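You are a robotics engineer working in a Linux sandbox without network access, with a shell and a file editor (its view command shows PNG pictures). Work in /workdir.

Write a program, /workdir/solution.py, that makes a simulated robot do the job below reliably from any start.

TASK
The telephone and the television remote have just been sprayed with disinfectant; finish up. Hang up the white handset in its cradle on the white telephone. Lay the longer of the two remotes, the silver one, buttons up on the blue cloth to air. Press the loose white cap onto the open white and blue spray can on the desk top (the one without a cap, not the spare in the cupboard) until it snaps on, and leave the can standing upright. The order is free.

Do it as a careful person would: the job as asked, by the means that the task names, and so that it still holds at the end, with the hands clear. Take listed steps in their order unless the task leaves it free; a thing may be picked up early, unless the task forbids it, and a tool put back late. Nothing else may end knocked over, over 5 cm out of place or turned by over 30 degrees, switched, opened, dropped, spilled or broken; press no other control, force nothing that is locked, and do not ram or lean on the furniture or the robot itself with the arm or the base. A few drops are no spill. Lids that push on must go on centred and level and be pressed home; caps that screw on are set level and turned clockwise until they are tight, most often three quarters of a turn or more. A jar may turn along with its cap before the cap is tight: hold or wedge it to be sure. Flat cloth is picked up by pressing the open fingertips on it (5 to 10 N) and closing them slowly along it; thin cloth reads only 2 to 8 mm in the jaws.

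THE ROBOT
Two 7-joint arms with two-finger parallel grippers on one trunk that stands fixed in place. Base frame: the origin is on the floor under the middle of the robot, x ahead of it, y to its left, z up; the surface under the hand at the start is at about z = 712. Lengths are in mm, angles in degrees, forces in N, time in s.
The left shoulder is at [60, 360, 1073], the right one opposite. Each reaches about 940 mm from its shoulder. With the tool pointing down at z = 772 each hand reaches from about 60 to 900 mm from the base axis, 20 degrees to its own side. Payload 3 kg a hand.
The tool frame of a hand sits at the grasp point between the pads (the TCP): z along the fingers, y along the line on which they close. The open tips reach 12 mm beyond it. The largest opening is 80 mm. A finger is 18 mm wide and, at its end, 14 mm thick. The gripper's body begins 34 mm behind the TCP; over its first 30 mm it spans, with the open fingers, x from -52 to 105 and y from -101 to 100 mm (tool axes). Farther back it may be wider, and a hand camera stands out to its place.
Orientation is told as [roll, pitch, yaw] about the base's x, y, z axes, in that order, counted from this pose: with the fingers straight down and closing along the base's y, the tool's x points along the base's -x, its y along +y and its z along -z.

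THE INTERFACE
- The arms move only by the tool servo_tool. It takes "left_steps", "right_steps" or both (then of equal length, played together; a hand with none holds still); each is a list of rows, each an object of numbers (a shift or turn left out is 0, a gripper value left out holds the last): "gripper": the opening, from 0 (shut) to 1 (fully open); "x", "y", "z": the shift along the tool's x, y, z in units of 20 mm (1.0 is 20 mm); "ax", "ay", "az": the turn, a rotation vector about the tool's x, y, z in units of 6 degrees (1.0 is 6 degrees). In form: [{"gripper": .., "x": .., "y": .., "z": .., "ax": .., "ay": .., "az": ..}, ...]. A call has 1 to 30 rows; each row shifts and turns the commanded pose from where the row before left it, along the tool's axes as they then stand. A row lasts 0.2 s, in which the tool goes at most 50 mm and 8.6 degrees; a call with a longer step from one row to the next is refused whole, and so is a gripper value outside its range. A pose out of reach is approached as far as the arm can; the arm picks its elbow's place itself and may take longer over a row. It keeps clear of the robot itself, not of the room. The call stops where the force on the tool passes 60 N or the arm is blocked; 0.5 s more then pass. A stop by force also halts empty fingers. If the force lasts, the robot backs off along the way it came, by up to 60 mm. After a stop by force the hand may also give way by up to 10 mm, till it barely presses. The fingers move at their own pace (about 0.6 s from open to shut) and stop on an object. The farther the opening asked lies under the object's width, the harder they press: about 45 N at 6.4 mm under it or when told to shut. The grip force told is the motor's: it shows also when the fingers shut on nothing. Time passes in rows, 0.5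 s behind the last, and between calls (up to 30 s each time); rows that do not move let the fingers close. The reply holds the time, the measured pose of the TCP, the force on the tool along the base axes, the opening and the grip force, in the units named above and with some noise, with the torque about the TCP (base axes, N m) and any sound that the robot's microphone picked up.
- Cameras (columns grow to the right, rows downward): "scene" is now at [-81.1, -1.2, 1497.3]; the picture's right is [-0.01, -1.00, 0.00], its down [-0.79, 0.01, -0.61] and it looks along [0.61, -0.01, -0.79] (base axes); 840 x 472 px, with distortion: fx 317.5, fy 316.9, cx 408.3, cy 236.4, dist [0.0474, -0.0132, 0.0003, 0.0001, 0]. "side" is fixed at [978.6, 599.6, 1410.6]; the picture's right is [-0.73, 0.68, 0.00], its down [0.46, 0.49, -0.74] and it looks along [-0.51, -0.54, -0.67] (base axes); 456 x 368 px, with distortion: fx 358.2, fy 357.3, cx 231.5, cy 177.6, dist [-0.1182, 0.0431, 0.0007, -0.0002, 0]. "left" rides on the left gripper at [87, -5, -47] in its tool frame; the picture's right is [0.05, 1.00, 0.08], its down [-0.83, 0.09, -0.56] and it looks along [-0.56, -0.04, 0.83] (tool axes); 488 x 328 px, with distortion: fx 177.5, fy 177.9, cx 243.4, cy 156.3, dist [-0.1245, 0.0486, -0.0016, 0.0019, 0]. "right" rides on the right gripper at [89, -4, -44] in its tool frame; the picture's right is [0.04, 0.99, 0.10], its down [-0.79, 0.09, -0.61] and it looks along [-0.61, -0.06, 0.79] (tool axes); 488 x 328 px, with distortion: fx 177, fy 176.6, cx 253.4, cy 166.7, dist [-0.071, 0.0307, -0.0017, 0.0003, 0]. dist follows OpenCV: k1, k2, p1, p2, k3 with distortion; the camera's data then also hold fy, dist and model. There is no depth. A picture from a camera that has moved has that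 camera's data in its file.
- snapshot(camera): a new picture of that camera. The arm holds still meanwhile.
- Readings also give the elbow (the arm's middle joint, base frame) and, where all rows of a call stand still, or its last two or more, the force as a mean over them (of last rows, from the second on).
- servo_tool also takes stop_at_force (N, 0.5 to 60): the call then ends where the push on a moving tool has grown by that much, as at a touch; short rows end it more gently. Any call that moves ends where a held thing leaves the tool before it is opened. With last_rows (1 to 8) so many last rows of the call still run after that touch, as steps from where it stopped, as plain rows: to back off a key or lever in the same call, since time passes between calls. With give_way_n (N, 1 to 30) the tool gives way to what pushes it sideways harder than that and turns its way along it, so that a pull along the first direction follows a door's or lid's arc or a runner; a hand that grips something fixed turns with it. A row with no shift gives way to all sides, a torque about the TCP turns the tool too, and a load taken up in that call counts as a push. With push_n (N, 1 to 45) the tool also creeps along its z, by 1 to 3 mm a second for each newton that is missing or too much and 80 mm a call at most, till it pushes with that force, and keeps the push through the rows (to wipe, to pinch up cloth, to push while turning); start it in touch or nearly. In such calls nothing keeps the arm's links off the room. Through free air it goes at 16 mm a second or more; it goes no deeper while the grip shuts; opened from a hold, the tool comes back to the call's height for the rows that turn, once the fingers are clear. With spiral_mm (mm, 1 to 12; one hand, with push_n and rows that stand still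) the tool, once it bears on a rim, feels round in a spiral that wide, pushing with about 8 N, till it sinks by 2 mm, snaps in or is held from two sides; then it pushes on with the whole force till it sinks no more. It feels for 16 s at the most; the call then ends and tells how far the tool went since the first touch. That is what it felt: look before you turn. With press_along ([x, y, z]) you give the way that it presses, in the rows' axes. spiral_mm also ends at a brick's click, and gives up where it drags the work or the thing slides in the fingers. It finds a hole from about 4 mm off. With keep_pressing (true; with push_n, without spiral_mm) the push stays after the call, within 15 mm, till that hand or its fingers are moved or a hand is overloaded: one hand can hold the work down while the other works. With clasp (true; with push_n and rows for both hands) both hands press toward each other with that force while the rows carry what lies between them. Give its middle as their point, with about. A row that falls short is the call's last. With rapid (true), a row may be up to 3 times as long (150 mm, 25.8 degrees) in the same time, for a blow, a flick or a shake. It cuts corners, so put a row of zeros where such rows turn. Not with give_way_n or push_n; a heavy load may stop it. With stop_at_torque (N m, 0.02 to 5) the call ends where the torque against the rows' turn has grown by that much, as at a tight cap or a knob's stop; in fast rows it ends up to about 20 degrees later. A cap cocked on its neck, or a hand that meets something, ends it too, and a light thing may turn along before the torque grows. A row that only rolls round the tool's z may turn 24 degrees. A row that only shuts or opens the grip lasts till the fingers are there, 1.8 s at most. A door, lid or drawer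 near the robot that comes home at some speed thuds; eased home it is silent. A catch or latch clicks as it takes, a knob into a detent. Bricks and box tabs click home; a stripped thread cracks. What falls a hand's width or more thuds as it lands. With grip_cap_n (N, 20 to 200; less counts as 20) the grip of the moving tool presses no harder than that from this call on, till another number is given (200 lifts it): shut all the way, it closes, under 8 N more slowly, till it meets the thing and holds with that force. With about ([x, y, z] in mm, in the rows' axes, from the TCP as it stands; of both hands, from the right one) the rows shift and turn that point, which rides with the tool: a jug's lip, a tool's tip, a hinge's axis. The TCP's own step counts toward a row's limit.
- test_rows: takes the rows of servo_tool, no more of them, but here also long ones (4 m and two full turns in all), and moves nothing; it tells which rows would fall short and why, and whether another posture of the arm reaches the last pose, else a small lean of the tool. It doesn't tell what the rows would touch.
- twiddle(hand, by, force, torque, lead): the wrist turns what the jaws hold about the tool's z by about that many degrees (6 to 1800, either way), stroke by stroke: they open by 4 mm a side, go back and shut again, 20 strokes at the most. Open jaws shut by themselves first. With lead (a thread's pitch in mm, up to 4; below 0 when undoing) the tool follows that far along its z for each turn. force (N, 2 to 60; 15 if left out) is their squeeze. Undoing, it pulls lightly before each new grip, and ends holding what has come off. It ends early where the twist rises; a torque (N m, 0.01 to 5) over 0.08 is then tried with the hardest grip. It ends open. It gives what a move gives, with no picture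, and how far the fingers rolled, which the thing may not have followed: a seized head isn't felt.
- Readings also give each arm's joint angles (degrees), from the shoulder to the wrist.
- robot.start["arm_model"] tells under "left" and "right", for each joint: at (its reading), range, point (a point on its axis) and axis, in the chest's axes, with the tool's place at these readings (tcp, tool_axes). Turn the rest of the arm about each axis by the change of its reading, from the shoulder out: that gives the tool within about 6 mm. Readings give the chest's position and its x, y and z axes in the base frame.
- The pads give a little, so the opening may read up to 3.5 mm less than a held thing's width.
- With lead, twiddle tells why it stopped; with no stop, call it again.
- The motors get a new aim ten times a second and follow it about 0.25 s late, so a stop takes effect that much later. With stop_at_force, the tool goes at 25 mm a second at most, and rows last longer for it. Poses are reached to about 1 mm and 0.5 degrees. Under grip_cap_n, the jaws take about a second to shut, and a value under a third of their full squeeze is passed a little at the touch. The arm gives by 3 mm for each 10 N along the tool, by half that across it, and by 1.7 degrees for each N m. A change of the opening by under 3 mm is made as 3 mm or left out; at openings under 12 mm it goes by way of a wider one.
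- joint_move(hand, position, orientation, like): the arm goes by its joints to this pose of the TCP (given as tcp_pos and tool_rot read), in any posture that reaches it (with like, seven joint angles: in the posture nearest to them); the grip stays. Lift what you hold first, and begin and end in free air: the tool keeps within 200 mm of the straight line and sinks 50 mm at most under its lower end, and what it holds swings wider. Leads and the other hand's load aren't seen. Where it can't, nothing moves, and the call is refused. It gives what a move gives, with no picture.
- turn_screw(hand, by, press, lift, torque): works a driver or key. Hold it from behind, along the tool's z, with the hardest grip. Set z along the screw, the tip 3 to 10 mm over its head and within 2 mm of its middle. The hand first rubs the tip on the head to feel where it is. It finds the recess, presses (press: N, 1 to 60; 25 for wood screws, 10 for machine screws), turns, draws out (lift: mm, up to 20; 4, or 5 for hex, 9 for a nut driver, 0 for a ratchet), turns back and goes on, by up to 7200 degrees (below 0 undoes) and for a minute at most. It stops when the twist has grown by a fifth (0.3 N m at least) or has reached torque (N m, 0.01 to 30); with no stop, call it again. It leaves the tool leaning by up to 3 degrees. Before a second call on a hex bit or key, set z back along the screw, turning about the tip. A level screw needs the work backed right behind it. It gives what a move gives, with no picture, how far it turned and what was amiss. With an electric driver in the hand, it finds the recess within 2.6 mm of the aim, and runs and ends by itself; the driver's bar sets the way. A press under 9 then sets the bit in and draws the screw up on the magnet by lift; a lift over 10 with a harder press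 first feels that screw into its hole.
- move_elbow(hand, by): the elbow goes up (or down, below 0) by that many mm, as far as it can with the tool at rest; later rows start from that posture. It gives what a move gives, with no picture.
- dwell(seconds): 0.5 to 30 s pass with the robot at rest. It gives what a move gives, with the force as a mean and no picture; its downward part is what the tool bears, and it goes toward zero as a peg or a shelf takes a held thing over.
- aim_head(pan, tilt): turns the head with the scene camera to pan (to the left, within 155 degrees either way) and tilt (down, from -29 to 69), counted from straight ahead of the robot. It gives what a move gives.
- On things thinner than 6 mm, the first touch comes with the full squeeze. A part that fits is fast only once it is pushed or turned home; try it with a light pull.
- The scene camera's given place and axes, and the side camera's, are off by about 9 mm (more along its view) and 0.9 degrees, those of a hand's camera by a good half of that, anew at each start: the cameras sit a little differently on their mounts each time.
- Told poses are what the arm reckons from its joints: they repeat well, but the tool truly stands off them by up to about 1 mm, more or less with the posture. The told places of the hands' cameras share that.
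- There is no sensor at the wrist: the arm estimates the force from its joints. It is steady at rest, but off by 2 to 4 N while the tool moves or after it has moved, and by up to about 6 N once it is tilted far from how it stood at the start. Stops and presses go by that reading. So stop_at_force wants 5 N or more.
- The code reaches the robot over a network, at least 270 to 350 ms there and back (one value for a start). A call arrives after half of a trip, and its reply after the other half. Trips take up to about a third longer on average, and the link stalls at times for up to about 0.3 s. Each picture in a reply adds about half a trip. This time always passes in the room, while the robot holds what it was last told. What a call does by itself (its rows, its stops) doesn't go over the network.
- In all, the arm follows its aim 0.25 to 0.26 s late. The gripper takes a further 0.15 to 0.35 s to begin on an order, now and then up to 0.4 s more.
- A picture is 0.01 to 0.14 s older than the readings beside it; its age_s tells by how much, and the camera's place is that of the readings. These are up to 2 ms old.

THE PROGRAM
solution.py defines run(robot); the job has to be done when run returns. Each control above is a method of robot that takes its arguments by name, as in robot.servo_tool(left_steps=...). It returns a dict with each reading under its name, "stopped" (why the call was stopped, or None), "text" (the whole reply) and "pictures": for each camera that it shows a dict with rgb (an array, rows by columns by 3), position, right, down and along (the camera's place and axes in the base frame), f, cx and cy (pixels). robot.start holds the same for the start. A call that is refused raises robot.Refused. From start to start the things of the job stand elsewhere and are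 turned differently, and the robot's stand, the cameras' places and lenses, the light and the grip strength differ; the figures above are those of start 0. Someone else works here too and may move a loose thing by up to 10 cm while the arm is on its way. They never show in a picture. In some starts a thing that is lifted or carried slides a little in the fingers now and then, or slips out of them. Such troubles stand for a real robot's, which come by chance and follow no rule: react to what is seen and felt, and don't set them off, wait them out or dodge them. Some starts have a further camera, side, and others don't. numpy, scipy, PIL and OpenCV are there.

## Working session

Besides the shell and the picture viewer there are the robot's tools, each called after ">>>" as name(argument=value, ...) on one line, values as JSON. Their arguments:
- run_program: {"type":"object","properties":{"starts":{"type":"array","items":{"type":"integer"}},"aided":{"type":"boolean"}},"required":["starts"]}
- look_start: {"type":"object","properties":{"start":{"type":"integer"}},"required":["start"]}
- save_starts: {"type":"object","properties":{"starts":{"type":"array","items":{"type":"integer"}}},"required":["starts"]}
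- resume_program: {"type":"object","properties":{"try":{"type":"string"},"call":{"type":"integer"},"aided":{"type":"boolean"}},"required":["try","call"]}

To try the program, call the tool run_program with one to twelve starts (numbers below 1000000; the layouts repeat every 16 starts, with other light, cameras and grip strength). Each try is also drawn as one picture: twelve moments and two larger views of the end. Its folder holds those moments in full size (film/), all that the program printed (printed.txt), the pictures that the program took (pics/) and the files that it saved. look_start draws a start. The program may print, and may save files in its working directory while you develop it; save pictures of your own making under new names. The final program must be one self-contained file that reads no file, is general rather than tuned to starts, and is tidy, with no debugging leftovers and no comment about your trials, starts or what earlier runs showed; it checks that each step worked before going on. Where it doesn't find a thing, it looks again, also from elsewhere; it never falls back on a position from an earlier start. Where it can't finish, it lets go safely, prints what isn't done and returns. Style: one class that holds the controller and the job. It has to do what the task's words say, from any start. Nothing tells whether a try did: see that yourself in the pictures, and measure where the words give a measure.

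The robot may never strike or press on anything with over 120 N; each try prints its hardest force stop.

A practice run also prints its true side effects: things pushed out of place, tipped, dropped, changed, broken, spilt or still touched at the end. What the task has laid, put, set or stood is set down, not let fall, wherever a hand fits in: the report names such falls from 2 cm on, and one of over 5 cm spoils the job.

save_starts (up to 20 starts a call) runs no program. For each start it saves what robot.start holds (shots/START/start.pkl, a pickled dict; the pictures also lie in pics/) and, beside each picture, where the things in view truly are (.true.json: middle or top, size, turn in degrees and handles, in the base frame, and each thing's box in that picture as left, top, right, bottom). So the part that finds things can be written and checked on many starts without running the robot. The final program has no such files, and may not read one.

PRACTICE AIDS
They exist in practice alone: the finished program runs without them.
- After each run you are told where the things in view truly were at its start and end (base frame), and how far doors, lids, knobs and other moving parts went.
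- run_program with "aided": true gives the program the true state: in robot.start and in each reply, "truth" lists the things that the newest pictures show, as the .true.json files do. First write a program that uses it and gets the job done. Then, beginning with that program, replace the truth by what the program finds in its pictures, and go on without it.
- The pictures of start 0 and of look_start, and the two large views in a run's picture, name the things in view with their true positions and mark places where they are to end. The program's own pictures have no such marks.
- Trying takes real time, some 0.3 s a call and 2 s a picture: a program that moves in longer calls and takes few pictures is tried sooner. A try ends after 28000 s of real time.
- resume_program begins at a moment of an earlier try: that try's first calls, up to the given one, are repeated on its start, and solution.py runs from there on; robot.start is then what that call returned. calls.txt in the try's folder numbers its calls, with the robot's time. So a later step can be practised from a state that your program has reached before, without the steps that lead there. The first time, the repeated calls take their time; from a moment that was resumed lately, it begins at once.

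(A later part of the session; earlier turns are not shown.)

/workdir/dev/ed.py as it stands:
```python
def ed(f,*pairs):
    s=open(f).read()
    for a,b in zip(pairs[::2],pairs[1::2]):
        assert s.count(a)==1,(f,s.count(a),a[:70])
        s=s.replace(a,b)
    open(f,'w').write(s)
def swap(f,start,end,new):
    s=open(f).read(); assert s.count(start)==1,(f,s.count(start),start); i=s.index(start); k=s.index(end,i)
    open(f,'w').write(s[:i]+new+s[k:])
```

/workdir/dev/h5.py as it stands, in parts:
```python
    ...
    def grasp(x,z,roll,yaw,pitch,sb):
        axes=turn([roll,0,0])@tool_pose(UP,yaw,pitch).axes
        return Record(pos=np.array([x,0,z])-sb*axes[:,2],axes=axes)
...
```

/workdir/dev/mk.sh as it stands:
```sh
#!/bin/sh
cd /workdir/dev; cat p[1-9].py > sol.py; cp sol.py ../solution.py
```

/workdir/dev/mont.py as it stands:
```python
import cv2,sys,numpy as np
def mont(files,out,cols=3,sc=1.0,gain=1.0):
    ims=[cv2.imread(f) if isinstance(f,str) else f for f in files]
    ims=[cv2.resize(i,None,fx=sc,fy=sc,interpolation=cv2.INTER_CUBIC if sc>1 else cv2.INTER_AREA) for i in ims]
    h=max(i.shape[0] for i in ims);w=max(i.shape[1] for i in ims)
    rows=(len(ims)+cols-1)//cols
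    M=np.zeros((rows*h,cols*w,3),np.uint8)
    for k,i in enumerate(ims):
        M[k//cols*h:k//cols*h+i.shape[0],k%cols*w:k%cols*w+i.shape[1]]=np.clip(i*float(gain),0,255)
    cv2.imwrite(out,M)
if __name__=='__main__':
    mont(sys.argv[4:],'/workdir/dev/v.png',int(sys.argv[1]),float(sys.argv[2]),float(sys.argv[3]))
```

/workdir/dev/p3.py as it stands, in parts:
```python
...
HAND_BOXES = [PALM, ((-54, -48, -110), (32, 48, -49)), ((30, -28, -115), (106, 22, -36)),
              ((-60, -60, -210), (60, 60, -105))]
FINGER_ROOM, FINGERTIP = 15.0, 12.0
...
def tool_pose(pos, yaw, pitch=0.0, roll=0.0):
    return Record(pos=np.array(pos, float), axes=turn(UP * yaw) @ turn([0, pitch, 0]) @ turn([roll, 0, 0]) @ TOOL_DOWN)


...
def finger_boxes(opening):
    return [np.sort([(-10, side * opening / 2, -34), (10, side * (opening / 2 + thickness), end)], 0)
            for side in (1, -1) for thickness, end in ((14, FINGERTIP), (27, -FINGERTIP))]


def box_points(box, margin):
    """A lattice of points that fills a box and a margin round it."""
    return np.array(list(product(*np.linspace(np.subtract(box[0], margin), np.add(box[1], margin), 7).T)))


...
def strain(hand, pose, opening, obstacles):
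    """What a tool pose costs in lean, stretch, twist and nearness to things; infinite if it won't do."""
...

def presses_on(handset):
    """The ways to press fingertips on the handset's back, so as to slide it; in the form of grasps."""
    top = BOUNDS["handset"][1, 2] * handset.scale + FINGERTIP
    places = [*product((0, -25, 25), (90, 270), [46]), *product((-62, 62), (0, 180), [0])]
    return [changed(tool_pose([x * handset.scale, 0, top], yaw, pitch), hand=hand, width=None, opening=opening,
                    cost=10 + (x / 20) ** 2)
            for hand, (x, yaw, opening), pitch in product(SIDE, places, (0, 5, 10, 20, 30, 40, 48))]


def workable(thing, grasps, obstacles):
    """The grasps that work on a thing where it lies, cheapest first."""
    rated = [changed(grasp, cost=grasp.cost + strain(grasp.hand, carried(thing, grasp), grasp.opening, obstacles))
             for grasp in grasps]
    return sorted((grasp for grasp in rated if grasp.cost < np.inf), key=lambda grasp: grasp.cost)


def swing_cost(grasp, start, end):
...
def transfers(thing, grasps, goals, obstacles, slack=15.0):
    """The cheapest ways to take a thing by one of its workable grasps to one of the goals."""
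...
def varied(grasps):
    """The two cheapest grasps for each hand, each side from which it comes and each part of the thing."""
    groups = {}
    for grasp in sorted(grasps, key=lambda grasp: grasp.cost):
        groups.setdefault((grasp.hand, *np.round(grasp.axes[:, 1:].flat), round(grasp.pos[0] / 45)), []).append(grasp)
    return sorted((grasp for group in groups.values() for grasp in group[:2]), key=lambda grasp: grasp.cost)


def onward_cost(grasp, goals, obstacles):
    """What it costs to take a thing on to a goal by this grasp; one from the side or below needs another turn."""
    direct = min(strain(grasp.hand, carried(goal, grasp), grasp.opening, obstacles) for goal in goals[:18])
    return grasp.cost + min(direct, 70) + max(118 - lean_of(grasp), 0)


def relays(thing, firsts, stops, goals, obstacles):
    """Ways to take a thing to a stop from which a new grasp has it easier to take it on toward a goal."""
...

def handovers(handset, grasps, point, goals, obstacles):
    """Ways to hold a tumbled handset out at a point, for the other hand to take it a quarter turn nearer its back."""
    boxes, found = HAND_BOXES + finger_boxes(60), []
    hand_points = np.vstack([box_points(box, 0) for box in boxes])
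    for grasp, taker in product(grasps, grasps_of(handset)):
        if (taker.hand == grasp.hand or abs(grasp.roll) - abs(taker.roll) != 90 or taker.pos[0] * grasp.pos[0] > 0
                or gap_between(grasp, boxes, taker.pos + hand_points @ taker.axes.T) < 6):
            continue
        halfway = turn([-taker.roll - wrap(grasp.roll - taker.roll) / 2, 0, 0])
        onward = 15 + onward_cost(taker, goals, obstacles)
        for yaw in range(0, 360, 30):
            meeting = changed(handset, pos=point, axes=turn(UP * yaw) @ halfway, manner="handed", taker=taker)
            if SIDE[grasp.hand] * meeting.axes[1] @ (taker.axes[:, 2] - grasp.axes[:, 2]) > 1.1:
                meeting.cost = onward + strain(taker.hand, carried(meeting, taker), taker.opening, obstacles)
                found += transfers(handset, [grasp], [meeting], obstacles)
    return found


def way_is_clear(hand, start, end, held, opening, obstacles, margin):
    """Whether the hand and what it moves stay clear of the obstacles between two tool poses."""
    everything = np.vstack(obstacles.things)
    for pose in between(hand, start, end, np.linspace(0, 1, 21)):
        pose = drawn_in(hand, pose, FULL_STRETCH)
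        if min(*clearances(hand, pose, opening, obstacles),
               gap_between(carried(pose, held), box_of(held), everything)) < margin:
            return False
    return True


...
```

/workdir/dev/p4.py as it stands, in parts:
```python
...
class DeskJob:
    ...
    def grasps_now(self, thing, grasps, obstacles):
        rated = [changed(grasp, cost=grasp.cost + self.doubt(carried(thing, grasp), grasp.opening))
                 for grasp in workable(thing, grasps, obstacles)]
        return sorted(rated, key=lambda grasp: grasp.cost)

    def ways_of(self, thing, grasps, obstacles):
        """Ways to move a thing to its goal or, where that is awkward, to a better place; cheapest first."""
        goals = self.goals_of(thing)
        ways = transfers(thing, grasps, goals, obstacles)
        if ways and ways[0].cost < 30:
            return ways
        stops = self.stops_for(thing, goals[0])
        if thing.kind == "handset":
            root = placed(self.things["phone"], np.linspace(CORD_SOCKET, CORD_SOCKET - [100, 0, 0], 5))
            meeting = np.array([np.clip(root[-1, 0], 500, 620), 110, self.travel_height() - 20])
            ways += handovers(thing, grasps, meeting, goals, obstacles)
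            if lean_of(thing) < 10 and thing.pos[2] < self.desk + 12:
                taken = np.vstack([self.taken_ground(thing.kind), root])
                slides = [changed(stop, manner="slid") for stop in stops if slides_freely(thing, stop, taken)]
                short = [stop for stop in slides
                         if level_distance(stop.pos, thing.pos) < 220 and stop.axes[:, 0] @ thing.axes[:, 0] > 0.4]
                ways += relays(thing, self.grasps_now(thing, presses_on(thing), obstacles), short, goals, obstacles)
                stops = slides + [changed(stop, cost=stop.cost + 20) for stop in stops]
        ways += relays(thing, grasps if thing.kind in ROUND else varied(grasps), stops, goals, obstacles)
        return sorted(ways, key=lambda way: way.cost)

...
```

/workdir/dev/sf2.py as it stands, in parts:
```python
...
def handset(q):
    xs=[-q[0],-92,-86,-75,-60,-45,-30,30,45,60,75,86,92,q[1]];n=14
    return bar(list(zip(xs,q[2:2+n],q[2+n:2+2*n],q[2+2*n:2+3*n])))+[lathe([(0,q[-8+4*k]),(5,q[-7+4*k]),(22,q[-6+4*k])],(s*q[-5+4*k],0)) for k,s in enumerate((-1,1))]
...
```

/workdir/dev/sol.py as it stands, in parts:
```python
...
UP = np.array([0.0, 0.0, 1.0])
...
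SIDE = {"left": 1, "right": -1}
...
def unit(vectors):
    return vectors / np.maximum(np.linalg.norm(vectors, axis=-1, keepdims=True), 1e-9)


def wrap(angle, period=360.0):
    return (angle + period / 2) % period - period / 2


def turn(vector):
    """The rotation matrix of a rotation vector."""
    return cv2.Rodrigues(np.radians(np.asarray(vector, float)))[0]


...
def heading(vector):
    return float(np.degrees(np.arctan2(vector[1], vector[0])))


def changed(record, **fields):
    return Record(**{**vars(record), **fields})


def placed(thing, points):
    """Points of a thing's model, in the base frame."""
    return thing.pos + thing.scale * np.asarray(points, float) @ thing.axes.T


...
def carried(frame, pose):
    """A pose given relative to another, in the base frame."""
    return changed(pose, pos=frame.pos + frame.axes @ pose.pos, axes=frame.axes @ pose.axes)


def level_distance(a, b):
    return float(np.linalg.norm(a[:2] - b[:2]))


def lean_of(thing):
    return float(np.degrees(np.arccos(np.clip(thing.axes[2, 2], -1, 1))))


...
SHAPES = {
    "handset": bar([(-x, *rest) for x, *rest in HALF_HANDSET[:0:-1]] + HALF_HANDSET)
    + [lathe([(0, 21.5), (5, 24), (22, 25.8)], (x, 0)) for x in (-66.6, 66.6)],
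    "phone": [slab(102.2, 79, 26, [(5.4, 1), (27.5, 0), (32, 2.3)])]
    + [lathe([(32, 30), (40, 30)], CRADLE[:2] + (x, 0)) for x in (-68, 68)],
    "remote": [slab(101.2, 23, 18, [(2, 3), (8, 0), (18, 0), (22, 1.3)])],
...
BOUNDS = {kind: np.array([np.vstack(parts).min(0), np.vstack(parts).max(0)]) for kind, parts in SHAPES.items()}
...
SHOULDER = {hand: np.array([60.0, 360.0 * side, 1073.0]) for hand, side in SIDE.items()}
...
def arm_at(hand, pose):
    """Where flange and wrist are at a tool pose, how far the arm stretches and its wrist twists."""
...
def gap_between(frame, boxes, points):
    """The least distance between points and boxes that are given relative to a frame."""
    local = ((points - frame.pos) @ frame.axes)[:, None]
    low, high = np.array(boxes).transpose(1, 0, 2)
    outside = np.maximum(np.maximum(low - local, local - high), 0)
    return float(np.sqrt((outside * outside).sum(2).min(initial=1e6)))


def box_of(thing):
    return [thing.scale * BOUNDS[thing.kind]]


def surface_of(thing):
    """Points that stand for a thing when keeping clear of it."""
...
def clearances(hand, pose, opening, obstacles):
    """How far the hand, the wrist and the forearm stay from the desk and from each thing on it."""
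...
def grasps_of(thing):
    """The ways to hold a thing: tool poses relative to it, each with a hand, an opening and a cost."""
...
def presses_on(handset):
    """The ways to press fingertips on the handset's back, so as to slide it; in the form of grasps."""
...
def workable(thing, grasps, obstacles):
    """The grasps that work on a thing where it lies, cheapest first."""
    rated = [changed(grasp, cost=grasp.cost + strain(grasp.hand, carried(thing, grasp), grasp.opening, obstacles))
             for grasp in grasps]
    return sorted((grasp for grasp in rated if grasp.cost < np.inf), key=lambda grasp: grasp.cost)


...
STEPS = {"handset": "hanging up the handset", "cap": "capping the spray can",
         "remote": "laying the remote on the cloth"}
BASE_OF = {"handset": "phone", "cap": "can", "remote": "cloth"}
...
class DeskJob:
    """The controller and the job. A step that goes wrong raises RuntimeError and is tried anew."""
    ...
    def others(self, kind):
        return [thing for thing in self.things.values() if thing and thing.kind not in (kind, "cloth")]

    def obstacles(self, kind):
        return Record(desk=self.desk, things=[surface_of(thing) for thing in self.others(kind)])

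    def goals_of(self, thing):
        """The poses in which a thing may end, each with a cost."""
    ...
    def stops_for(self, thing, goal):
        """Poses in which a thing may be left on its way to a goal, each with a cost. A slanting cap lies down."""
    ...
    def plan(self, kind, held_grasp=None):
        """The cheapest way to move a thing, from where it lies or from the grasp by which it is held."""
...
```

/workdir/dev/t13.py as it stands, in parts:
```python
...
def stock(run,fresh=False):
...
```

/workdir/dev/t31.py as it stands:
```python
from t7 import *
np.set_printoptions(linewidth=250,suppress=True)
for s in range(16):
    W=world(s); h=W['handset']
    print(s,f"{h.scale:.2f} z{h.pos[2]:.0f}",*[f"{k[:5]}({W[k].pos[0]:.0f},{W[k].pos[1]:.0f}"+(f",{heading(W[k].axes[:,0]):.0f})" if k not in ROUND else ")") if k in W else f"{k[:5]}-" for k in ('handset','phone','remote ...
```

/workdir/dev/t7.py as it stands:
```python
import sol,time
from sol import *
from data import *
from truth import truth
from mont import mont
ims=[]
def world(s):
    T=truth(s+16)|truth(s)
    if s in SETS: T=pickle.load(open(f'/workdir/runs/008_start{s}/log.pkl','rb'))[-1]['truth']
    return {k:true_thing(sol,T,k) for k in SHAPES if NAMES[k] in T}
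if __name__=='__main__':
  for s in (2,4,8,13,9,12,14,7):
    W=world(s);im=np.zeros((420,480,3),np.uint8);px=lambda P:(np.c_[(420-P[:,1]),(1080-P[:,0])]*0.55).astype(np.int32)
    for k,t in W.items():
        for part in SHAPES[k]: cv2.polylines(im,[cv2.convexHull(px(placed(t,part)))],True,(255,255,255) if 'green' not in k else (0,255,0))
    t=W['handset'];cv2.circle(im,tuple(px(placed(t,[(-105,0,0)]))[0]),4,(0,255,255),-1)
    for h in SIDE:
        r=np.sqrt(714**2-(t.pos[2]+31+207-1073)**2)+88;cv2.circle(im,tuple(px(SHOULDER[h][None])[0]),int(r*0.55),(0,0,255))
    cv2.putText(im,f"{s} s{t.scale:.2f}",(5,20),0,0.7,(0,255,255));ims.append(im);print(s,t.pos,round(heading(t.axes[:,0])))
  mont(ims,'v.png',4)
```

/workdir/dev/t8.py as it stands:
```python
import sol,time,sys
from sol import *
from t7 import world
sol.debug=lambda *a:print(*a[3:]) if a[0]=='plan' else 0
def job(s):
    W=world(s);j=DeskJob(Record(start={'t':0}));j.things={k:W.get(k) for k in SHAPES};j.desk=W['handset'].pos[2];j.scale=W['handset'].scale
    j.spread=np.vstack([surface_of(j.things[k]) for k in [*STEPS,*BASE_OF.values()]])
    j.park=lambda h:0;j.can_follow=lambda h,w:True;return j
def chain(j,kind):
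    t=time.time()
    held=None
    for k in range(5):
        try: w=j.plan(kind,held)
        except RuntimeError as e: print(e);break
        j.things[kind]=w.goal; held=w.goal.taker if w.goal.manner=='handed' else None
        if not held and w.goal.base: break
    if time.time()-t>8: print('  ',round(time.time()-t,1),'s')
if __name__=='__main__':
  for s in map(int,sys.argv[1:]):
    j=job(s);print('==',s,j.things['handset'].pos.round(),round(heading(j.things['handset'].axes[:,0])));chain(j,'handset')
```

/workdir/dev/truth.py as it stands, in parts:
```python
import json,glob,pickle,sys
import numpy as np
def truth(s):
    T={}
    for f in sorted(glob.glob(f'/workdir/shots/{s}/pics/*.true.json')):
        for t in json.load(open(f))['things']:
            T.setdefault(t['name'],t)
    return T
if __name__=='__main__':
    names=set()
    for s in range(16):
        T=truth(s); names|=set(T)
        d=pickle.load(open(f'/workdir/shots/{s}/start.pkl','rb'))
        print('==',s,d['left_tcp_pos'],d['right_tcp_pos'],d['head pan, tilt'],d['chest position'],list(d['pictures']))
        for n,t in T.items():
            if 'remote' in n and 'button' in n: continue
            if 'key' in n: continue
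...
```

```bash
cd /workdir/dev && sed -i 's/for k in SHAPES if NAMES\[k\] in T/for k in SHAPES if NAMES.get(k) in T/' t7.py && python t31.py
```

```text
0 1.00 z712 hands(573,96,35) phone(664,279,-1) remot(349,-193,175) cloth(379,176,0) can(635,-61) cap- green(439,17) black(424,-404)
1 0.98 z688 hands(638,122,-136) phone(649,337,4) remot(390,-123,-11) cloth(380,214,0) can(586,-31) cap(335,91) green(459,85) black(471,-349)
2 1.09 z775 hands(930,153,75) phone(692,64,1) remot(369,-447,-159) cloth(385,-58,0) can(722,-347) cap(331,-208) green(448,-231) black(453,-691)
3 1.01 z713 hands(768,-162,-14) phone(668,280,1) remot(371,-177,-162) cloth(384,165,0) can(582,-136) cap(335,26) green(453,22) black(450,-421)
4 1.11 z792 hands(878,-159,-61) phone(802,157,5) remot(479,-511,87) cloth(500,15,0) can(667,-313) cap(453,-143) green(579,-147) black(612,-616)
5 0.99 z699 hands(493,82,100) phone(621,263,5) remot(348,-213,-178) cloth(351,135,0) can(660,-11) cap(322,-8) green(413,-10) black(451,-431)
6 1.11 z781 hands(816,65,-29) phone(904,230,-2) remot(562,-265,-170) cloth(588,122,0) can(898,-63) cap(527,-34) green(653,-51) black(629,-518)
7 1.10 z782 hands(744,-83,55) phone(769,152,2) remot(442,-341,-156) cloth(462,22,0) can(796,-264) cap- green- black(544,-613)
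8 1.13 z802 hands(840,-148,-104) phone(896,240,-1) remot(548,-255,-159) cloth(573,124,0) can(725,-180) cap(513,-30) green(651,-47) black(623,-535)
9 1.08 z770 hands(809,-54,-136) phone(865,189,-3) remot(511,-287,-1) cloth(553,87,0) can(920,-298) cap(491,-58) green(604,-83) black(582,-544)
10 1.03 z726 hands(660,147,29) phone(668,311,2) remot(368,-198,177) cloth(381,192,0) can(623,-30) cap- green(438,43) black(456,-400)
11 1.02 z718 hands(755,-56,-164) phone(754,146,-6) remot(353,-327,74) cloth(457,66,0) can(787,-194) cap(392,-68) green(514,-89) black(454,-527)
12 1.11 z776 hands(842,88,-142) phone(939,288,-5) remot(555,-198,180) cloth(619,196,0) can(892,-122) cap(564,46) green(669,25) black(626,-445)
13 1.11 z796 hands(814,-15,10) phone(791,121,3) remot(485,-400,-168) cloth(484,-13,0) can(823,-185) cap- green(555,-166) black-
14 1.11 z796 hands(774,60,90) phone(906,321,1) remot(579,-312,83) cloth(597,194,0) can(900,7) cap(555,50) green(664,31) black(674,-446)
15 0.99 z689 hands(590,-98,90) phone(685,191,-2) remot(360,-238,-173) cloth(403,96,0) can(691,-72) cap(348,-36) green(457,-60) black(434,-474)
```

```bash
cd /workdir/dev && cat > t32.py <<'E'
# planner on recombined layouts
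from t7 import *
import sys,time
sol.debug=lambda *a:0
Ws=[world(s) for s in range(16)]; full=[W for W in Ws if 'cap' in W and 'green can' in W]
def layout(seed):
    r=np.random.default_rng(seed); A=full[r.integers(len(full))]; B=Ws[r.integers(16)]; C=Ws[r.integers(16)]
    s=B['phone'].scale; z=B['phone'].pos[2]; P=np.array([B['phone'].pos[0]+r.uniform(-25,25),C['phone'].pos[1]+r.uniform(-25,25),z])
    W={k:changed(t,pos=P+(t.pos-A['phone'].pos)*s/t.scale,scale=s) for k,t in A.items() if k not in('handset','can')}
    def free(t): return all(gap_between(t,box_of(t),surface_of(o))>12 for o in W.values())
    while True:
        t=Record(kind='can',pos=P+s*np.array([r.uniform(-160,55),r.uniform(-460,-265),0]),axes=np.eye(3),scale=s)
        if free(t): W['can']=t;break
    while True:
        d=[r.uniform(-135,110),r.uniform(-440,-150),0] if r.random()<0.9 else [r.uniform(150,230),r.uniform(-150,100),0]
        t=Record(kind='handset',pos=P+s*np.array(d),axes=turn(UP*r.uniform(0,360)),scale=s)
        if free(t) and min(level_distance(t.pos,S) for S in SHOULDER.values())<905: W['handset']=t;break
    return W
def trial(seed):
    W=layout(seed); j=DeskJob(Record(start={'t':0})); j.things=dict(W); j.desk=W['phone'].pos[2]; j.scale=W['phone'].scale
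    j.spread=np.vstack([surface_of(j.things[k]) for k in [*STEPS,*BASE_OF.values()]]); j.can_follow=lambda h,w:True; j.inspect_cloth=lambda:np.zeros((0,3))
    out=[]
    for kind in STEPS:
        held=None; o=[]
        for k in range(5):
            try: w=j.plan(kind,held)
            except RuntimeError: o.append('FAIL');break
            o.append(f"{w.grasp.hand[0]}{w.goal.manner[:2] if w.grasp.width else 'pr'}{w.cost:.0f}")
            j.things[kind]=w.goal; held=w.goal.taker if w.goal.manner=='handed' else None
            if not held and w.goal.base: break
        else: o.append('LOOP')
        out.append('>'.join(o))
    return W,out
if __name__=='__main__':
  for seed in range(int(sys.argv[1]),int(sys.argv[2])):
    W,out=trial(seed); print(seed,f"s{W['phone'].scale:.2f}",'ph',W['phone'].pos[:2].round(),'hs',W['handset'].pos[:2].round(),round(heading(W['handset'].axes[:,0])),'can',W['can'].pos[:2].round(),' | '.join(out),flush=True)
E
(timeout 560 python t32.py 0 50 > /tmp/a.txt 2>&1 &) ; timeout 560 python t32.py 50 100 > /tmp/b.txt 2>&1; sleep 5; cat /tmp/a.txt /tmp/b.txt | wc -l; grep -h "FAIL\|LOOP\|Error" /tmp/a.txt /tmp/b.txt; cat /tmp/a.txt /tmp/b.txt | sed 's/.*\] //' | tr '\n' ';'
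```

```text
100
5 s1.11 ph [940. 268.] hs [854. -79.] -9 can [ 776. -158.] FAIL | rse11 | lse0
16 s1.08 ph [845. 114.] hs [ 925. -348.] -71 can [ 816. -379.] FAIL | rse11 | rse0
28 s1.11 ph [804. 257.] hs [913. -59.] -77 can [ 639. -181.] FAIL | rse12 | lse0
39 s1.13 ph [878. 271.] hs [ 908. -158.] 83 can [838. -75.] FAIL | rse16 | lse0
42 s1.11 ph [957. 320.] hs [ 819. -117.] -114 can [802.  22.] FAIL | lse15 | rse4
50 s1.11 ph [941. 170.] hs [ 943. -188.] 96 can [ 821. -199.] FAIL | rse12 | rse0
69 s1.08 ph [883. 322.] hs [ 853. -151.] -116 can [821.  -3.] rpr146>FAIL | rse16 | rse0
76 s1.11 ph [948. 163.] hs [ 931. -223.] 141 can [ 790. -280.] FAIL | rse11 | rse0
79 s1.11 ph [927. 298.] hs [893. -16.] 54 can [ 770. -187.] FAIL | rse11 | rse1
86 s1.08 ph [871.  57.] hs [ 940. -178.] -50 can [ 783. -273.] FAIL | rse11 | rse0
91 s1.11 ph [818. 253.] hs [895.  50.] 172 can [839. -61.] FAIL | rse15 | rse0
95 s1.13 ph [883. 273.] hs [863. -44.] -170 can [ 802. -142.] FAIL | rse11 | lse0
lse16 | lse12 | rse0;lpr72>lse6 | rse11 | lse0;rpr66>lse6 | rse12 | rse0;lse5 | rse14 | rse0;lse16 | lse12 | rse0;FAIL | rse11 | lse0;rse97>lse7 | rse37 | rse0;lse18 | rse12 | lse0;lse19 | lse12 | rse0;rse96>lse18 | rse12 | rse0;rsl33>lse4 | rse14 | rse0;lse33 | lse11 | rse0;lse2 | rse12 | rse0;rse82>lse10 | rse12 | rse0;lse27 | rse12 | rse0;lse42 | rse12 | rse0;FAIL | rse11 | rse0;lse11 | rse11 | rse0;rpr182>lsl61>lse17 | rse40 | rse0;lpr167>lse73>lse10 | rse12 | rse0;rpr81>lse9 | rse12 | rse0;rsl122>rse143>lse36 | rse32 | rse0;lse17 | lse14 | rse0;lse65 | rse11 | lse0;lpr45>lse4 | lse17 | lse0;rse9 | rse11 | rse0;lse15 | rse12 | rse0;lse4 | rse12 | lse0;FAIL | rse12 | lse0;lse42 | lse12 | lse0;lse26 | lse12 | rse0;rse90>lse25 | rse16 | rse0;rse28 | rse12 | rse0;rpr76>lse8 | rse12 | rse0;lse11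 | rse11 | lse0;lse9 | rse13 | rse0;rpr91>lse16 | rse12 | lse0;lse33 | lse12 | rse0;rsl41>lse3 | rse12 | rse0;FAIL | rse16 | lse0;lse41 | rse12 | rse0;rse13 | rse13 | lse0;FAIL | lse15 | rse4;lse39 | rse11 | rse0;lse9 | lse12 | rse0;rse77>lse8 | rse12 | rse0;lpr86>lse13 | rse28 | lse0;rsl48>lse4 | rse12 | rse0;rse89>lse9 | rse17 | rse0;rse6 | rse11 | rse0;FAIL | rse12 | rse0;lpr61>lse12 | lse17 | lse0;rse66>lse7 | rse12 | rse0;lse4 | lse13 | lse0;rse33 | rse12 | rse0;rse87>lse2 | rse11 | rse0;lse12 | rse15 | lse0;rse40 | rse11 | rse0;lse13 | rse11 | rse0;rpr159>rsl37>lse6 | rse12 | rse0;lse21 | rse12 | lse0;lpr52>lse5 | rse12 | lse0;rse79>lse13 | rse16 | rse0;lpr75>lse7 | rse11 | lse0;rse41 | rse11 | rse0;lpr76>lse12 | rse12 | rse0;rpr79>lse9 | rse12 | rse0;lpr156>lse67>lse11 | rse17 | rse0;rpr66>lse2 | rse14 | lse0;rpr146>FAIL | rse16 | rse0;lsl62>lse17 | rse21 | lse0;rsl36>lse3 | rse11 | rse0;rsl40>lse4 | rse11 | lse0;lse6 | lse12 | rse0;rse92>lse8 | rse17 | rse0;lse15 | lse12 | rse0;FAIL | rse11 | rse0;lse116>lse12 | rse12 | rse1;lse42 | rse12 | lse0;FAIL | rse11 | rse1;lse19 | rse12 | rse0;lse112>lse11 | rse15 | rse0;lse48 | lse12 | rse0;lse15 | lse12 | rse0;rsl66>rse22 | rse12 | rse0;lse41 | lse11 | rse0;FAIL | rse11 | rse0;lpr80>lse13 | rse12 | lse0;lse13 | rse11 | rse0;rse107>lse7 | rse12 | rse0;lse3 | lse12 | lse0;FAIL | rse15 | rse0;rpr97>lse20 | rse11 | rse0;lpr78>lse6 | lse12 | lse0;rsl34>lse3 | rse11 | rse0;FAIL | rse11 | lse0;rse83>lse3 | rse13 | rse0;rsl39>lse6 | lse12 | rse0;rsl39>lse5 | lse17 | rse0;lpr67>lse16 | rse20 | lse0;
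```

```bash
cd /workdir/dev && cat > t33.py <<'E'
from t32 import *
def draw(W,title,extra=()):
    im=np.zeros((330,400,3),np.uint8);px=lambda P:(np.c_[(420-P[:,1]),(1080-P[:,0])]*0.43).astype(np.int32)
    for k,t in [*W.items(),*[('x',e) for e in extra]]:
        for part in SHAPES[t.kind]: cv2.polylines(im,[cv2.convexHull(px(placed(t,part)))],True,(255,128,0) if k=='x' else (255,255,255) if 'green' not in k else (0,255,0))
    t=W['handset'];cv2.circle(im,tuple(px(placed(t,[(-105,0,0)]))[0]),4,(0,255,255),-1)
    for h in SIDE:
        r=np.sqrt(714**2-(t.pos[2]+31+207-1073)**2)+88;cv2.circle(im,tuple(px(SHOULDER[h][None])[0]),int(r*0.43),(0,0,255))
    cv2.putText(im,title,(5,20),0,0.6,(0,255,255));return im
if __name__=='__main__': mont([draw(layout(int(s)),s) for s in sys.argv[1:]],'v.png',4)
E
python t33.py 5 16 28 39 42 50 69 76 79 86 91 95
```

```text
(no output)
```

View /workdir/dev/v.png

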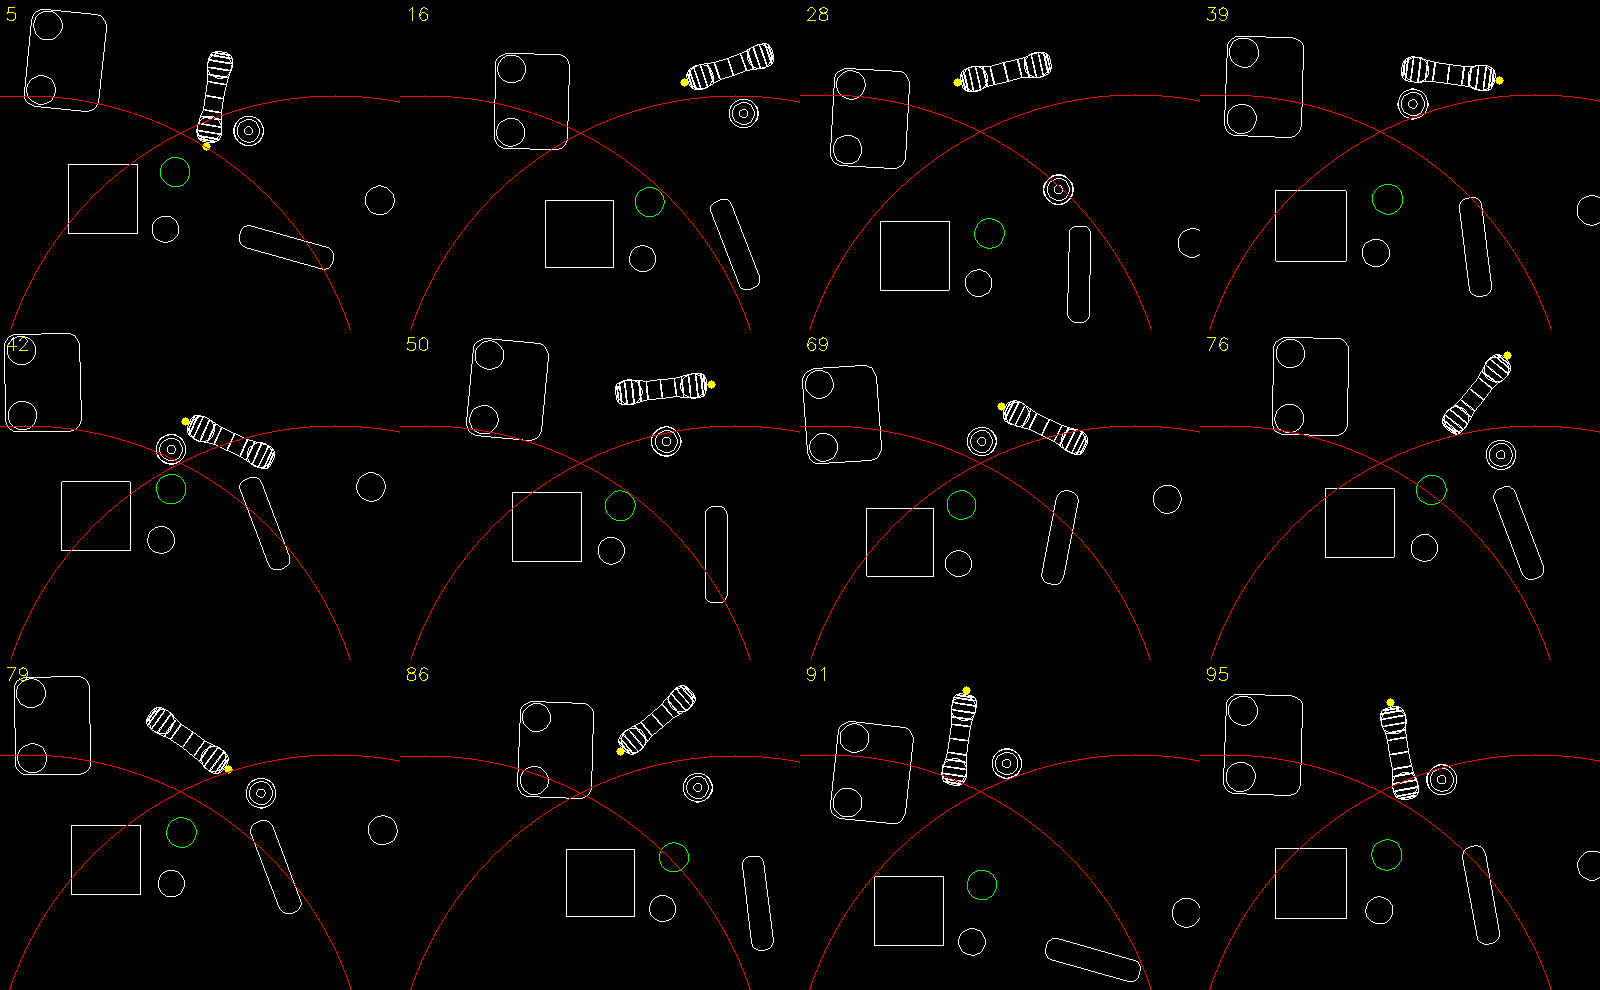

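```bash
cd /workdir/dev && cat > t34.py <<'E'
from t32 import *
def mk(W):
    j=DeskJob(Record(start={'t':0})); j.things=dict(W); j.desk=W['phone'].pos[2]; j.scale=W['phone'].scale
    j.spread=np.vstack([surface_of(j.things[k]) for k in [*STEPS,*BASE_OF.values()]]); j.can_follow=lambda h,w:True; j.inspect_cloth=lambda:np.zeros((0,3)); return j
def ch(j,kind):
    held=None;o=[]
    for k in range(5):
        try: w=j.plan(kind,held)
        except RuntimeError: o.append('FAIL');break
        o.append(f"{w.grasp.hand[0]}{w.goal.manner[:2] if w.grasp.width else 'pr'}{w.cost:.0f}")
        j.things[kind]=w.goal; held=w.goal.taker if w.goal.manner=='handed' else None
        if not held and w.goal.base: break
    return '>'.join(o)
if __name__=='__main__':
  for seed in map(int,sys.argv[1:]):
    W=layout(seed); j=mk(W); h=W['handset']; o=j.obstacles('handset'); a=len(workable(h,grasps_of(h),o)),len(workable(h,presses_on(h),o)),len(j.stops_for(h,j.goals_of(h)[0]))
    j.things['can']=None; o=j.obstacles('handset'); b=len(workable(h,grasps_of(h),o)),len(workable(h,presses_on(h),o)),len(j.stops_for(h,j.goals_of(h)[0]))
    print(seed,a,b,ch(j,'handset'))
E
python t34.py 5 16 28 39 42 50 69 76 79 86 91 95 18 19 21 59 67 77 82 96
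```

```text
5 (0, 0, 687) (4, 9, 788) rpr131>rpr138>lse43
16 (0, 0, 835) (0, 0, 927) FAIL
28 (0, 0, 1043) (0, 4, 1123) rpr82>lse7
39 (0, 0, 848) (0, 10, 1695) rpr116>lse31
42 (8, 19, 460) (8, 22, 739) rpr121>rpr123>lse45
50 (0, 0, 923) (0, 2, 1690) rpr171>rsl112>rse162>lse41
69 (4, 12, 279) (4, 19, 817) rpr122>rpr113>lse39
76 (0, 0, 1259) (0, 0, 1539) FAIL
79 (0, 0, 1206) (1, 0, 1286) rse124>lse10
86 (0, 0, 762) (0, 0, 1084) FAIL
91 (0, 0, 800) (7, 2, 1457) lpr76>lse15
95 (0, 0, 901) (0, 4, 1086) rpr131>lse45
18 (0, 2, 734) (0, 2, 895) rpr182>lsl61>lse17
19 (0, 1, 710) (1, 3, 1013) rsl132>lse34
21 (16, 15, 295) (16, 17, 1071) rsl122>rse143>lse36
59 (0, 1, 1417) (5, 4, 1566) rse104>lse16
67 (0, 1, 1050) (0, 2, 1276) lpr156>lse67>lse11
77 (6, 0, 810) (6, 0, 927) lse116>lse12
82 (2, 16, 457) (105, 85, 944) lse13
96 (13, 16, 414) (88, 61, 1342) rsl49>lse10
```

```bash
cd /workdir/dev && cat > t35.py <<'E'
from t34 import *
for seed in map(int,sys.argv[2:]):
    W=layout(seed); j=mk(W); h=W['handset']
    if sys.argv[1]=='0': j.things['can']=None
    o=j.obstacles('handset'); names=['desk']+[t.kind for t in j.others('handset') ]
    rows=[]
    for g in presses_on(h)+grasps_of(h):
        p=carried(h,g); a=arm_at(g.hand,p); c=clearances(g.hand,p,g.opening,o); nm=['desk']+[t.kind for t,pts in zip(j.others('handset'),o.things) if level_distance(pts[0],p.pos)<520]
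        if 180-lean_of(p)>62: continue
        bad=max(a.stretch-714,0)+max(a.twist-152,0)+max(5-c.min(),0)
        rows.append((bad,g.hand,'grasp' if g.width else 'press',g.pos.round().tolist(),round(180-lean_of(p)),round(a.stretch),round(a.twist),nm[c.argmin()],round(c.min())))
    print(seed,round(h.pos[2]));[print('  ',*r[1:]) for r in sorted(rows,key=lambda r:r[0])[:4]]
E
python t35.py 0 16 76 86; echo with can; python t35.py 1 5 28 39 50 79 91 95
```

```text
16 770
   right press [-27.0, 0.0, 59.0] 20 710 154 green can 74
   right press [-27.0, 0.0, 59.0] 30 689 157 green can 63
   right press [0.0, 0.0, 59.0] 30 698 159 desk 74
   right press [0.0, 0.0, 59.0] 20 719 156 desk 83
76 776
   right press [69.0, 0.0, 60.0] 20 710 77 green can 4
   right press [0.0, 0.0, 60.0] 48 710 159 desk 52
   right press [28.0, 0.0, 60.0] 48 690 160 desk 52
   right press [69.0, 0.0, 60.0] 10 728 81 green can 29
86 770
   right press [-67.0, 0.0, 59.0] 48 739 50 phone 21
   right press [-67.0, 0.0, 59.0] 40 741 54 phone 29
   right press [-27.0, 0.0, 59.0] 30 723 171 green can 8
   right press [-67.0, 0.0, 59.0] 30 748 59 green can 40
with can
5 776
   left press [-69.0, 0.0, 60.0] 20 697 110 green can 0
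   right press [-69.0, 0.0, 60.0] 0 695 76 can 0
   right press [-69.0, 0.0, 60.0] 5 711 76 can 0
   right press [-69.0, 0.0, 60.0] 0 695 104 can 0
28 796
   right press [-28.0, 0.0, 60.0] 40 718 121 can -25
   right press [-28.0, 0.0, 60.0] 30 734 124 can -11
   left press [-69.0, 0.0, 60.0] 48 753 149 desk 52
   right press [-28.0, 0.0, 60.0] 48 710 118 can -39
39 802
   right press [0.0, 0.0, 61.0] 30 701 108 can 0
   right press [0.0, 0.0, 61.0] 40 685 103 can 0
   right press [0.0, 0.0, 61.0] 48 677 97 can 0
   right press [-28.0, 0.0, 61.0] 20 714 113 can 0
50 776
   right press [-28.0, 0.0, 60.0] 40 710 129 can -22
   right press [-28.0, 0.0, 60.0] 48 704 128 can -26
   right press [28.0, 0.0, 60.0] 48 709 120 can -27
   right press [-28.0, 0.0, 60.0] 30 725 130 can -16
79 796
   right grasp [-50.0, 0.0, 38.0] 25 710 4 can -15
   right press [-69.0, 0.0, 60.0] 20 703 175 can 6
   right grasp [-49.0, 0.0, 38.0] 12 740 9 can 5
   right press [-69.0, 0.0, 60.0] 10 728 171 can 23
91 792
   left press [69.0, 0.0, 60.0] 48 630 109 green can 4
   left press [69.0, 0.0, 60.0] 30 651 117 can 3
   left press [69.0, 0.0, 60.0] 10 703 121 can 0
   left press [69.0, 0.0, 60.0] 20 674 120 can 0
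95 802
   left press [28.0, 0.0, 61.0] 48 715 152 can 19
   left press [70.0, 0.0, 61.0] 20 707 90 can 0
   right press [70.0, 0.0, 61.0] 0 707 123 can 0
   right press [70.0, 0.0, 61.0] 5 689 122 can 0
```

```bash
cd /workdir/dev && cp p3.py p3.v32 && cp p4.py p4.v32 && python - <<'E'
from ed import *
swap('p3.py','def presses_on(','def workable(','''def presses_on(handset):
    """The ways to press open or shut fingertips on the handset's back, so as to slide it; in the form of grasps."""
    pitched = [(pitch, 0) for pitch in (0, 10, 20, 30, 40, 48)]
    askew = [(58, 0), *product((-15, 0, 22, 42), (-40, -20, 20, 40))]
    places = [*product([46], (0, -25, 25), (90, 270), pitched),
              *product([0], (-62, 62), range(0, 360, 20), pitched + askew)]
    presses = []
    for hand, (opening, x, yaw, lean) in product(SIDE, places):
        pose = tool_pose(handset.scale * np.array([x, 0, BOUNDS["handset"][1, 2]]), yaw, *lean)
        tip = np.clip(-6 * pose.axes[2], -1, 1) * [7, 11, FINGERTIP]
        presses.append(changed(pose, pos=pose.pos - pose.axes @ tip, hand=hand, width=None, opening=opening,
                               cost=10 + (x / 20) ** 2))
    return presses


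''')
ed('p4.py','''                ways += relays(thing, self.grasps_now(thing, presses_on(thing), obstacles), short, goals, obstacles)
''','''                presses = varied(self.grasps_now(thing, presses_on(thing), obstacles))
                ways += relays(thing, presses, short, goals, obstacles)
''')
E
sh mk.sh; cat > t36.py <<'E'
from t34 import *
for seed in map(int,sys.argv[1:]):
    W=layout(seed); j=mk(W); h=W['handset']; o=j.obstacles('handset'); a=len(workable(h,grasps_of(h),o)),len(workable(h,presses_on(h),o)); t=time.time()
    print(seed,a,ch(j,'handset'),round(time.time()-t),'s',flush=True)
E
(python t36.py 5 16 28 39 42 50 69 76 79 86 > /tmp/a.txt &); python t36.py 91 95 18 19 21 59 67 77 82 96; sleep 20; cat /tmp/a.txt
```

```text
91 (0, 57) lpr71>lse12 3 s
95 (0, 15) lpr135>lse46 8 s
18 (0, 39) rpr107>lse40 10 s
19 (0, 34) lpr147>lsl55>lse16 6 s
21 (16, 127) rsl122>rse143>lse36 12 s
59 (0, 10) rpr149>rsl41>lse6 12 s
67 (0, 58) lpr136>lse66>lse10 9 s
77 (6, 49) lse116>lse12 4 s
82 (2, 230) lse48 2 s
96 (13, 257) rse83>lse3 4 s
5 (0, 1) lpr157>lse28 1 s
16 (0, 1) rpr183>rsl46>lse5 8 s
28 (0, 11) lpr91>lse3 3 s
39 (0, 67) rpr132>rsl68>lse35 14 s
42 (8, 214) FAIL 2 s
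50 (0, 1) FAIL 1 s
69 (4, 194) rpr145>FAIL 3 s
76 (0, 0) FAIL 1 s
79 (0, 1) rpr199>lse77>lse11 8 s
86 (0, 4) rpr111>lse20 2 s
```

```bash
cd /workdir/dev && python - <<'E'
from ed import *
swap('p3.py','def handovers(','def way_is_clear(','''def handovers(handset, grasps, point, goals, obstacles):
    """Ways to hold the handset out at a point, for the other hand to take it by its back or a quarter turn nearer."""
    boxes, found = HAND_BOXES + finger_boxes(60), []
    hand_points = np.vstack([box_points(box, 0) for box in boxes])
    for grasp, taker in product(grasps, grasps_of(handset)):
        if (taker.hand == grasp.hand or abs(taker.roll) != max(abs(grasp.roll) - 90, 0)
                or abs(taker.pos[0] - grasp.pos[0]) < 40
                or gap_between(grasp, boxes, taker.pos + hand_points @ taker.axes.T) < 6):
            continue
        halfway = turn([-taker.roll - wrap(grasp.roll - taker.roll) / 2, 0, 0])
        onward = 15 + onward_cost(taker, goals, obstacles)
        for yaw in range(0, 360, 30):
            meeting = changed(handset, pos=point, axes=turn(UP * yaw) @ halfway, manner="handed", taker=taker)
            if SIDE[grasp.hand] * meeting.axes[1] @ unit(taker.axes[:, 2] - grasp.axes[:, 2]) > 0.45:
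                meeting.cost = onward + strain(taker.hand, carried(meeting, taker), taker.opening, obstacles)
                found += transfers(handset, [grasp], [meeting], obstacles)
    return found


''')
E
sh mk.sh; python t36.py 42 69 21 77 96
```

```text
42 (8, 214) rha62>lse40 9 s
69 (4, 194) rha65>lse30 8 s
21 (16, 127) rsl122>rha60>lse37 16 s
77 (6, 49) lse116>lse12 6 s
96 (13, 257) rha73>lse39 15 s
```

```bash
cd /workdir/dev && diff p3.v32 p3.py | head -70; diff p4.v32 p4.py; cmp sol.py ../solution.py && echo same
```

```text
155,160c155,166
<     """The ways to press fingertips on the handset's back, so as to slide it; in the form of grasps."""
<     top = BOUNDS["handset"][1, 2] * handset.scale + FINGERTIP
<     places = [*product((0, -25, 25), (90, 270), [46]), *product((-62, 62), (0, 180), [0])]
<     return [changed(tool_pose([x * handset.scale, 0, top], yaw, pitch), hand=hand, width=None, opening=opening,
<                     cost=10 + (x / 20) ** 2)
<             for hand, (x, yaw, opening), pitch in product(SIDE, places, (0, 5, 10, 20, 30, 40, 48))]
---
>     """The ways to press open or shut fingertips on the handset's back, so as to slide it; in the form of grasps."""
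>     pitched = [(pitch, 0) for pitch in (0, 10, 20, 30, 40, 48)]
>     askew = [(58, 0), *product((-15, 0, 22, 42), (-40, -20, 20, 40))]
>     places = [*product([46], (0, -25, 25), (90, 270), pitched),
>               *product([0], (-62, 62), range(0, 360, 20), pitched + askew)]
>     presses = []
>     for hand, (opening, x, yaw, lean) in product(SIDE, places):
>         pose = tool_pose(handset.scale * np.array([x, 0, BOUNDS["handset"][1, 2]]), yaw, *lean)
>         tip = np.clip(-6 * pose.axes[2], -1, 1) * [7, 11, FINGERTIP]
>         presses.append(changed(pose, pos=pose.pos - pose.axes @ tip, hand=hand, width=None, opening=opening,
>                                cost=10 + (x / 20) ** 2))
>     return presses
229c235
<     """Ways to hold a tumbled handset out at a point, for the other hand to take it a quarter turn nearer its back."""
---
>     """Ways to hold the handset out at a point, for the other hand to take it by its back or a quarter turn nearer."""
233c239,240
<         if (taker.hand == grasp.hand or abs(grasp.roll) - abs(taker.roll) != 90 or taker.pos[0] * grasp.pos[0] > 0
---
>         if (taker.hand == grasp.hand or abs(taker.roll) != max(abs(grasp.roll) - 90, 0)
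>                 or abs(taker.pos[0] - grasp.pos[0]) < 40
240c247
<             if SIDE[grasp.hand] * meeting.axes[1] @ (taker.axes[:, 2] - grasp.axes[:, 2]) > 1.1:
---
>             if SIDE[grasp.hand] * meeting.axes[1] @ unit(taker.axes[:, 2] - grasp.axes[:, 2]) > 0.45:
457c457,458
<                 ways += relays(thing, self.grasps_now(thing, presses_on(thing), obstacles), short, goals, obstacles)
---
>                 presses = varied(self.grasps_now(thing, presses_on(thing), obstacles))
>                 ways += relays(thing, presses, short, goals, obstacles)
same
```

```bash
cd /workdir/dev && ls -d ../runs/01[3-6]* ../runs/010* ../runs/009* | tr '\n' ' '; cat > t37.py <<'E'
from t13 import *
from t8 import chain
for run in sys.argv[1:]:
    j=stock(run); print('==',run,j.things['handset'].pos.round(),round(heading(j.things['handset'].axes[:,0]))); chain(j,'handset')
E
timeout 550 python t37.py 014_start2 014_start3 014_start4 015_start7 015_start8 015_start9 015_start12 016_start11 016_start13 016_start14 016_start15 014_start6 2>&1 | cut -c1-150
```

```text
../runs/009_start10 ../runs/009_start26 ../runs/010_start0 ../runs/010_start1 ../runs/013_start1 ../runs/013_start2 ../runs/013_start3 ../runs/013_start4 ../runs/013_start5 ../runs/013_start6 ../runs/014_start2 ../runs/014_start3 ../runs/014_start4 ../runs/014_start5 ../runs/014_start6 ../runs/015_start12 ../runs/015_start14 ../runs/015_start7 ../runs/015_start8 ../runs/015_start9 ../runs/016_start11 ../runs/016_start13 ../runs/016_start14 ../runs/016_start15 ../runs/016_start3 ../runs/016_start8 == 014_start2 [932. 155. 778.] 75
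left slid cost 72 at [ 0.  4. 60.] None [-195.   48.    0.] [-175.   48.    0.] to [812. 275. 776.] 95 0 None 698 564
left set cost 6 at [ 0.  0. 34.] 42 [-85.   0.   0.] [-179.    0.    0.] to [693. 113. 811.] 1 0 phone 671 592
== 014_start3 [ 770. -162.  710.] -14
right slid cost 36 at [ 0.  0. 31.] 38 [-14.   0.   0.] [6. 0. 0.] to [620.  78. 711.] 6 0 None 661 635
left set cost 3 at [ 0.  0. 31.] 38 [6. 0. 0.] [1. 0. 0.] to [670. 325. 744.] 1 0 phone 553 531
   14.5 s
== 014_start4 [ 878. -161.  793.] -61
right slid cost 58 at [-68.   6.  62.] None [119.   0. -20.] [139.   0. -20.] to [728. -11. 794.] -41 0 None 682 588
left set cost 2 at [ 0.  0. 34.] 42 [-41.   0.   0.] [5. 0. 0.] to [798. 206. 829.] 5 0 phone 677 666
== 015_start7 [744. -83. 782.] 55
right slid cost 31 at [ 0.  0. 34.] 42 [55.  0.  0.] [15.  0.  0.] to [684. -23. 782.] 15 0 None 652 623
left set cost 2 at [ 0.  0. 34.] 42 [15.  0.  0.] [2. 0. 0.] to [769. 199. 817.] 2 0 phone 646 639
== 015_start8 [ 840. -149.  801.] -104
right slid cost 106 at [64.  1. 64.] None [156.   0. -20.] [196.   0. -20.] to [750.  31. 801.] -64 0 None 655 696
right slid cost 115 at [70.  0. 61.] None [176.   0.   0.] [196.   0.   0.] to [750.  31. 801.] -84 0 None 688 679
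right slid cost 115 at [70.  0. 61.] None [156.   0.   0.] [196.   0.   0.] to [750.   1. 801.] -64 0 None 688 692
right slid cost 119 at [-28.   5.  62.] None [166.  10.   0.] [186.  10.   0.] to [780. -29. 801.] -84 0 None 709 687
left set cost 35 at [-49.   0.  39.] 49 [-84. -12.  -0.] [ -1. -12.  -0.] to [898. 290. 838.] -1 0 phone 684 663
   8.7 s
== 015_start9 [808. -55. 770.] -136
right handed cost 61 at [41.  0. 33.] 45 [44.  0.  0.] [30.  0.  0.] to [ 620.  110. 1015.] -150 0 None 685 630
left set cost 43 at [-48.   0.  37.] 46 [-150.  -25.    0.] [ -3. -25.  -0.] to [869. 236. 804.] -3 0 phone 646 609
   18.3 s
== 015_start12 [840.  88. 777.] -142
left slid cost 113 at [-65.   5.  64.] None [-182.   22.   20.] [-122.   22.   20.] to [780.  88. 777.] -82 0 None 706 586
left set cost 37 at [-49.   0.  38.] 47 [-82. -25.   0.] [ -5. -25.  -0.] to [944. 337. 812.] -5 0 phone 633 672
   13.2 s
== 016_start11 [754. -57. 718.] -164
left set cost 48 at [15.  0. 31.] 39 [-164.   10.    0.] [-6. 10.  0.] to [759. 191. 750.] -6 0 phone 700 687
   11.2 s
== 016_start13 [816. -14. 795.] 10
left set cost 26 at [-17.   0.  34.] 42 [-170.   25.    0.] [-177.   25.    0.] to [789. 171. 831.] 3 0 phone 684 577
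== 016_start14 [774.  61. 797.] 90
left set cost 76 at [31.  0. 34.] 43 [90. 25. -0.] [50. 25.  0.] to [714. 451. 797.] 50 0 None 652 670
left set cost 10 at [-17.   0.  34.] 42 [-130.   18.    0.] [-179.   18.    0.] to [906. 370. 832.] 1 0 phone 521 683
== 016_start15 [589. -98. 690.] 90
left set cost 28 at [-27.   0.  30.] 38 [-90.  18.   0.] [-182.   18.    0.] to [686. 233. 722.] -2 0 phone 690 489
== 014_start6 [817.  65. 781.] -29
left set cost 14 at [-16.   0.  34.] 42 [-209.   18.    0.] [-182.   18.    0.] to [906. 279. 816.] -2 0 phone 655 688
```

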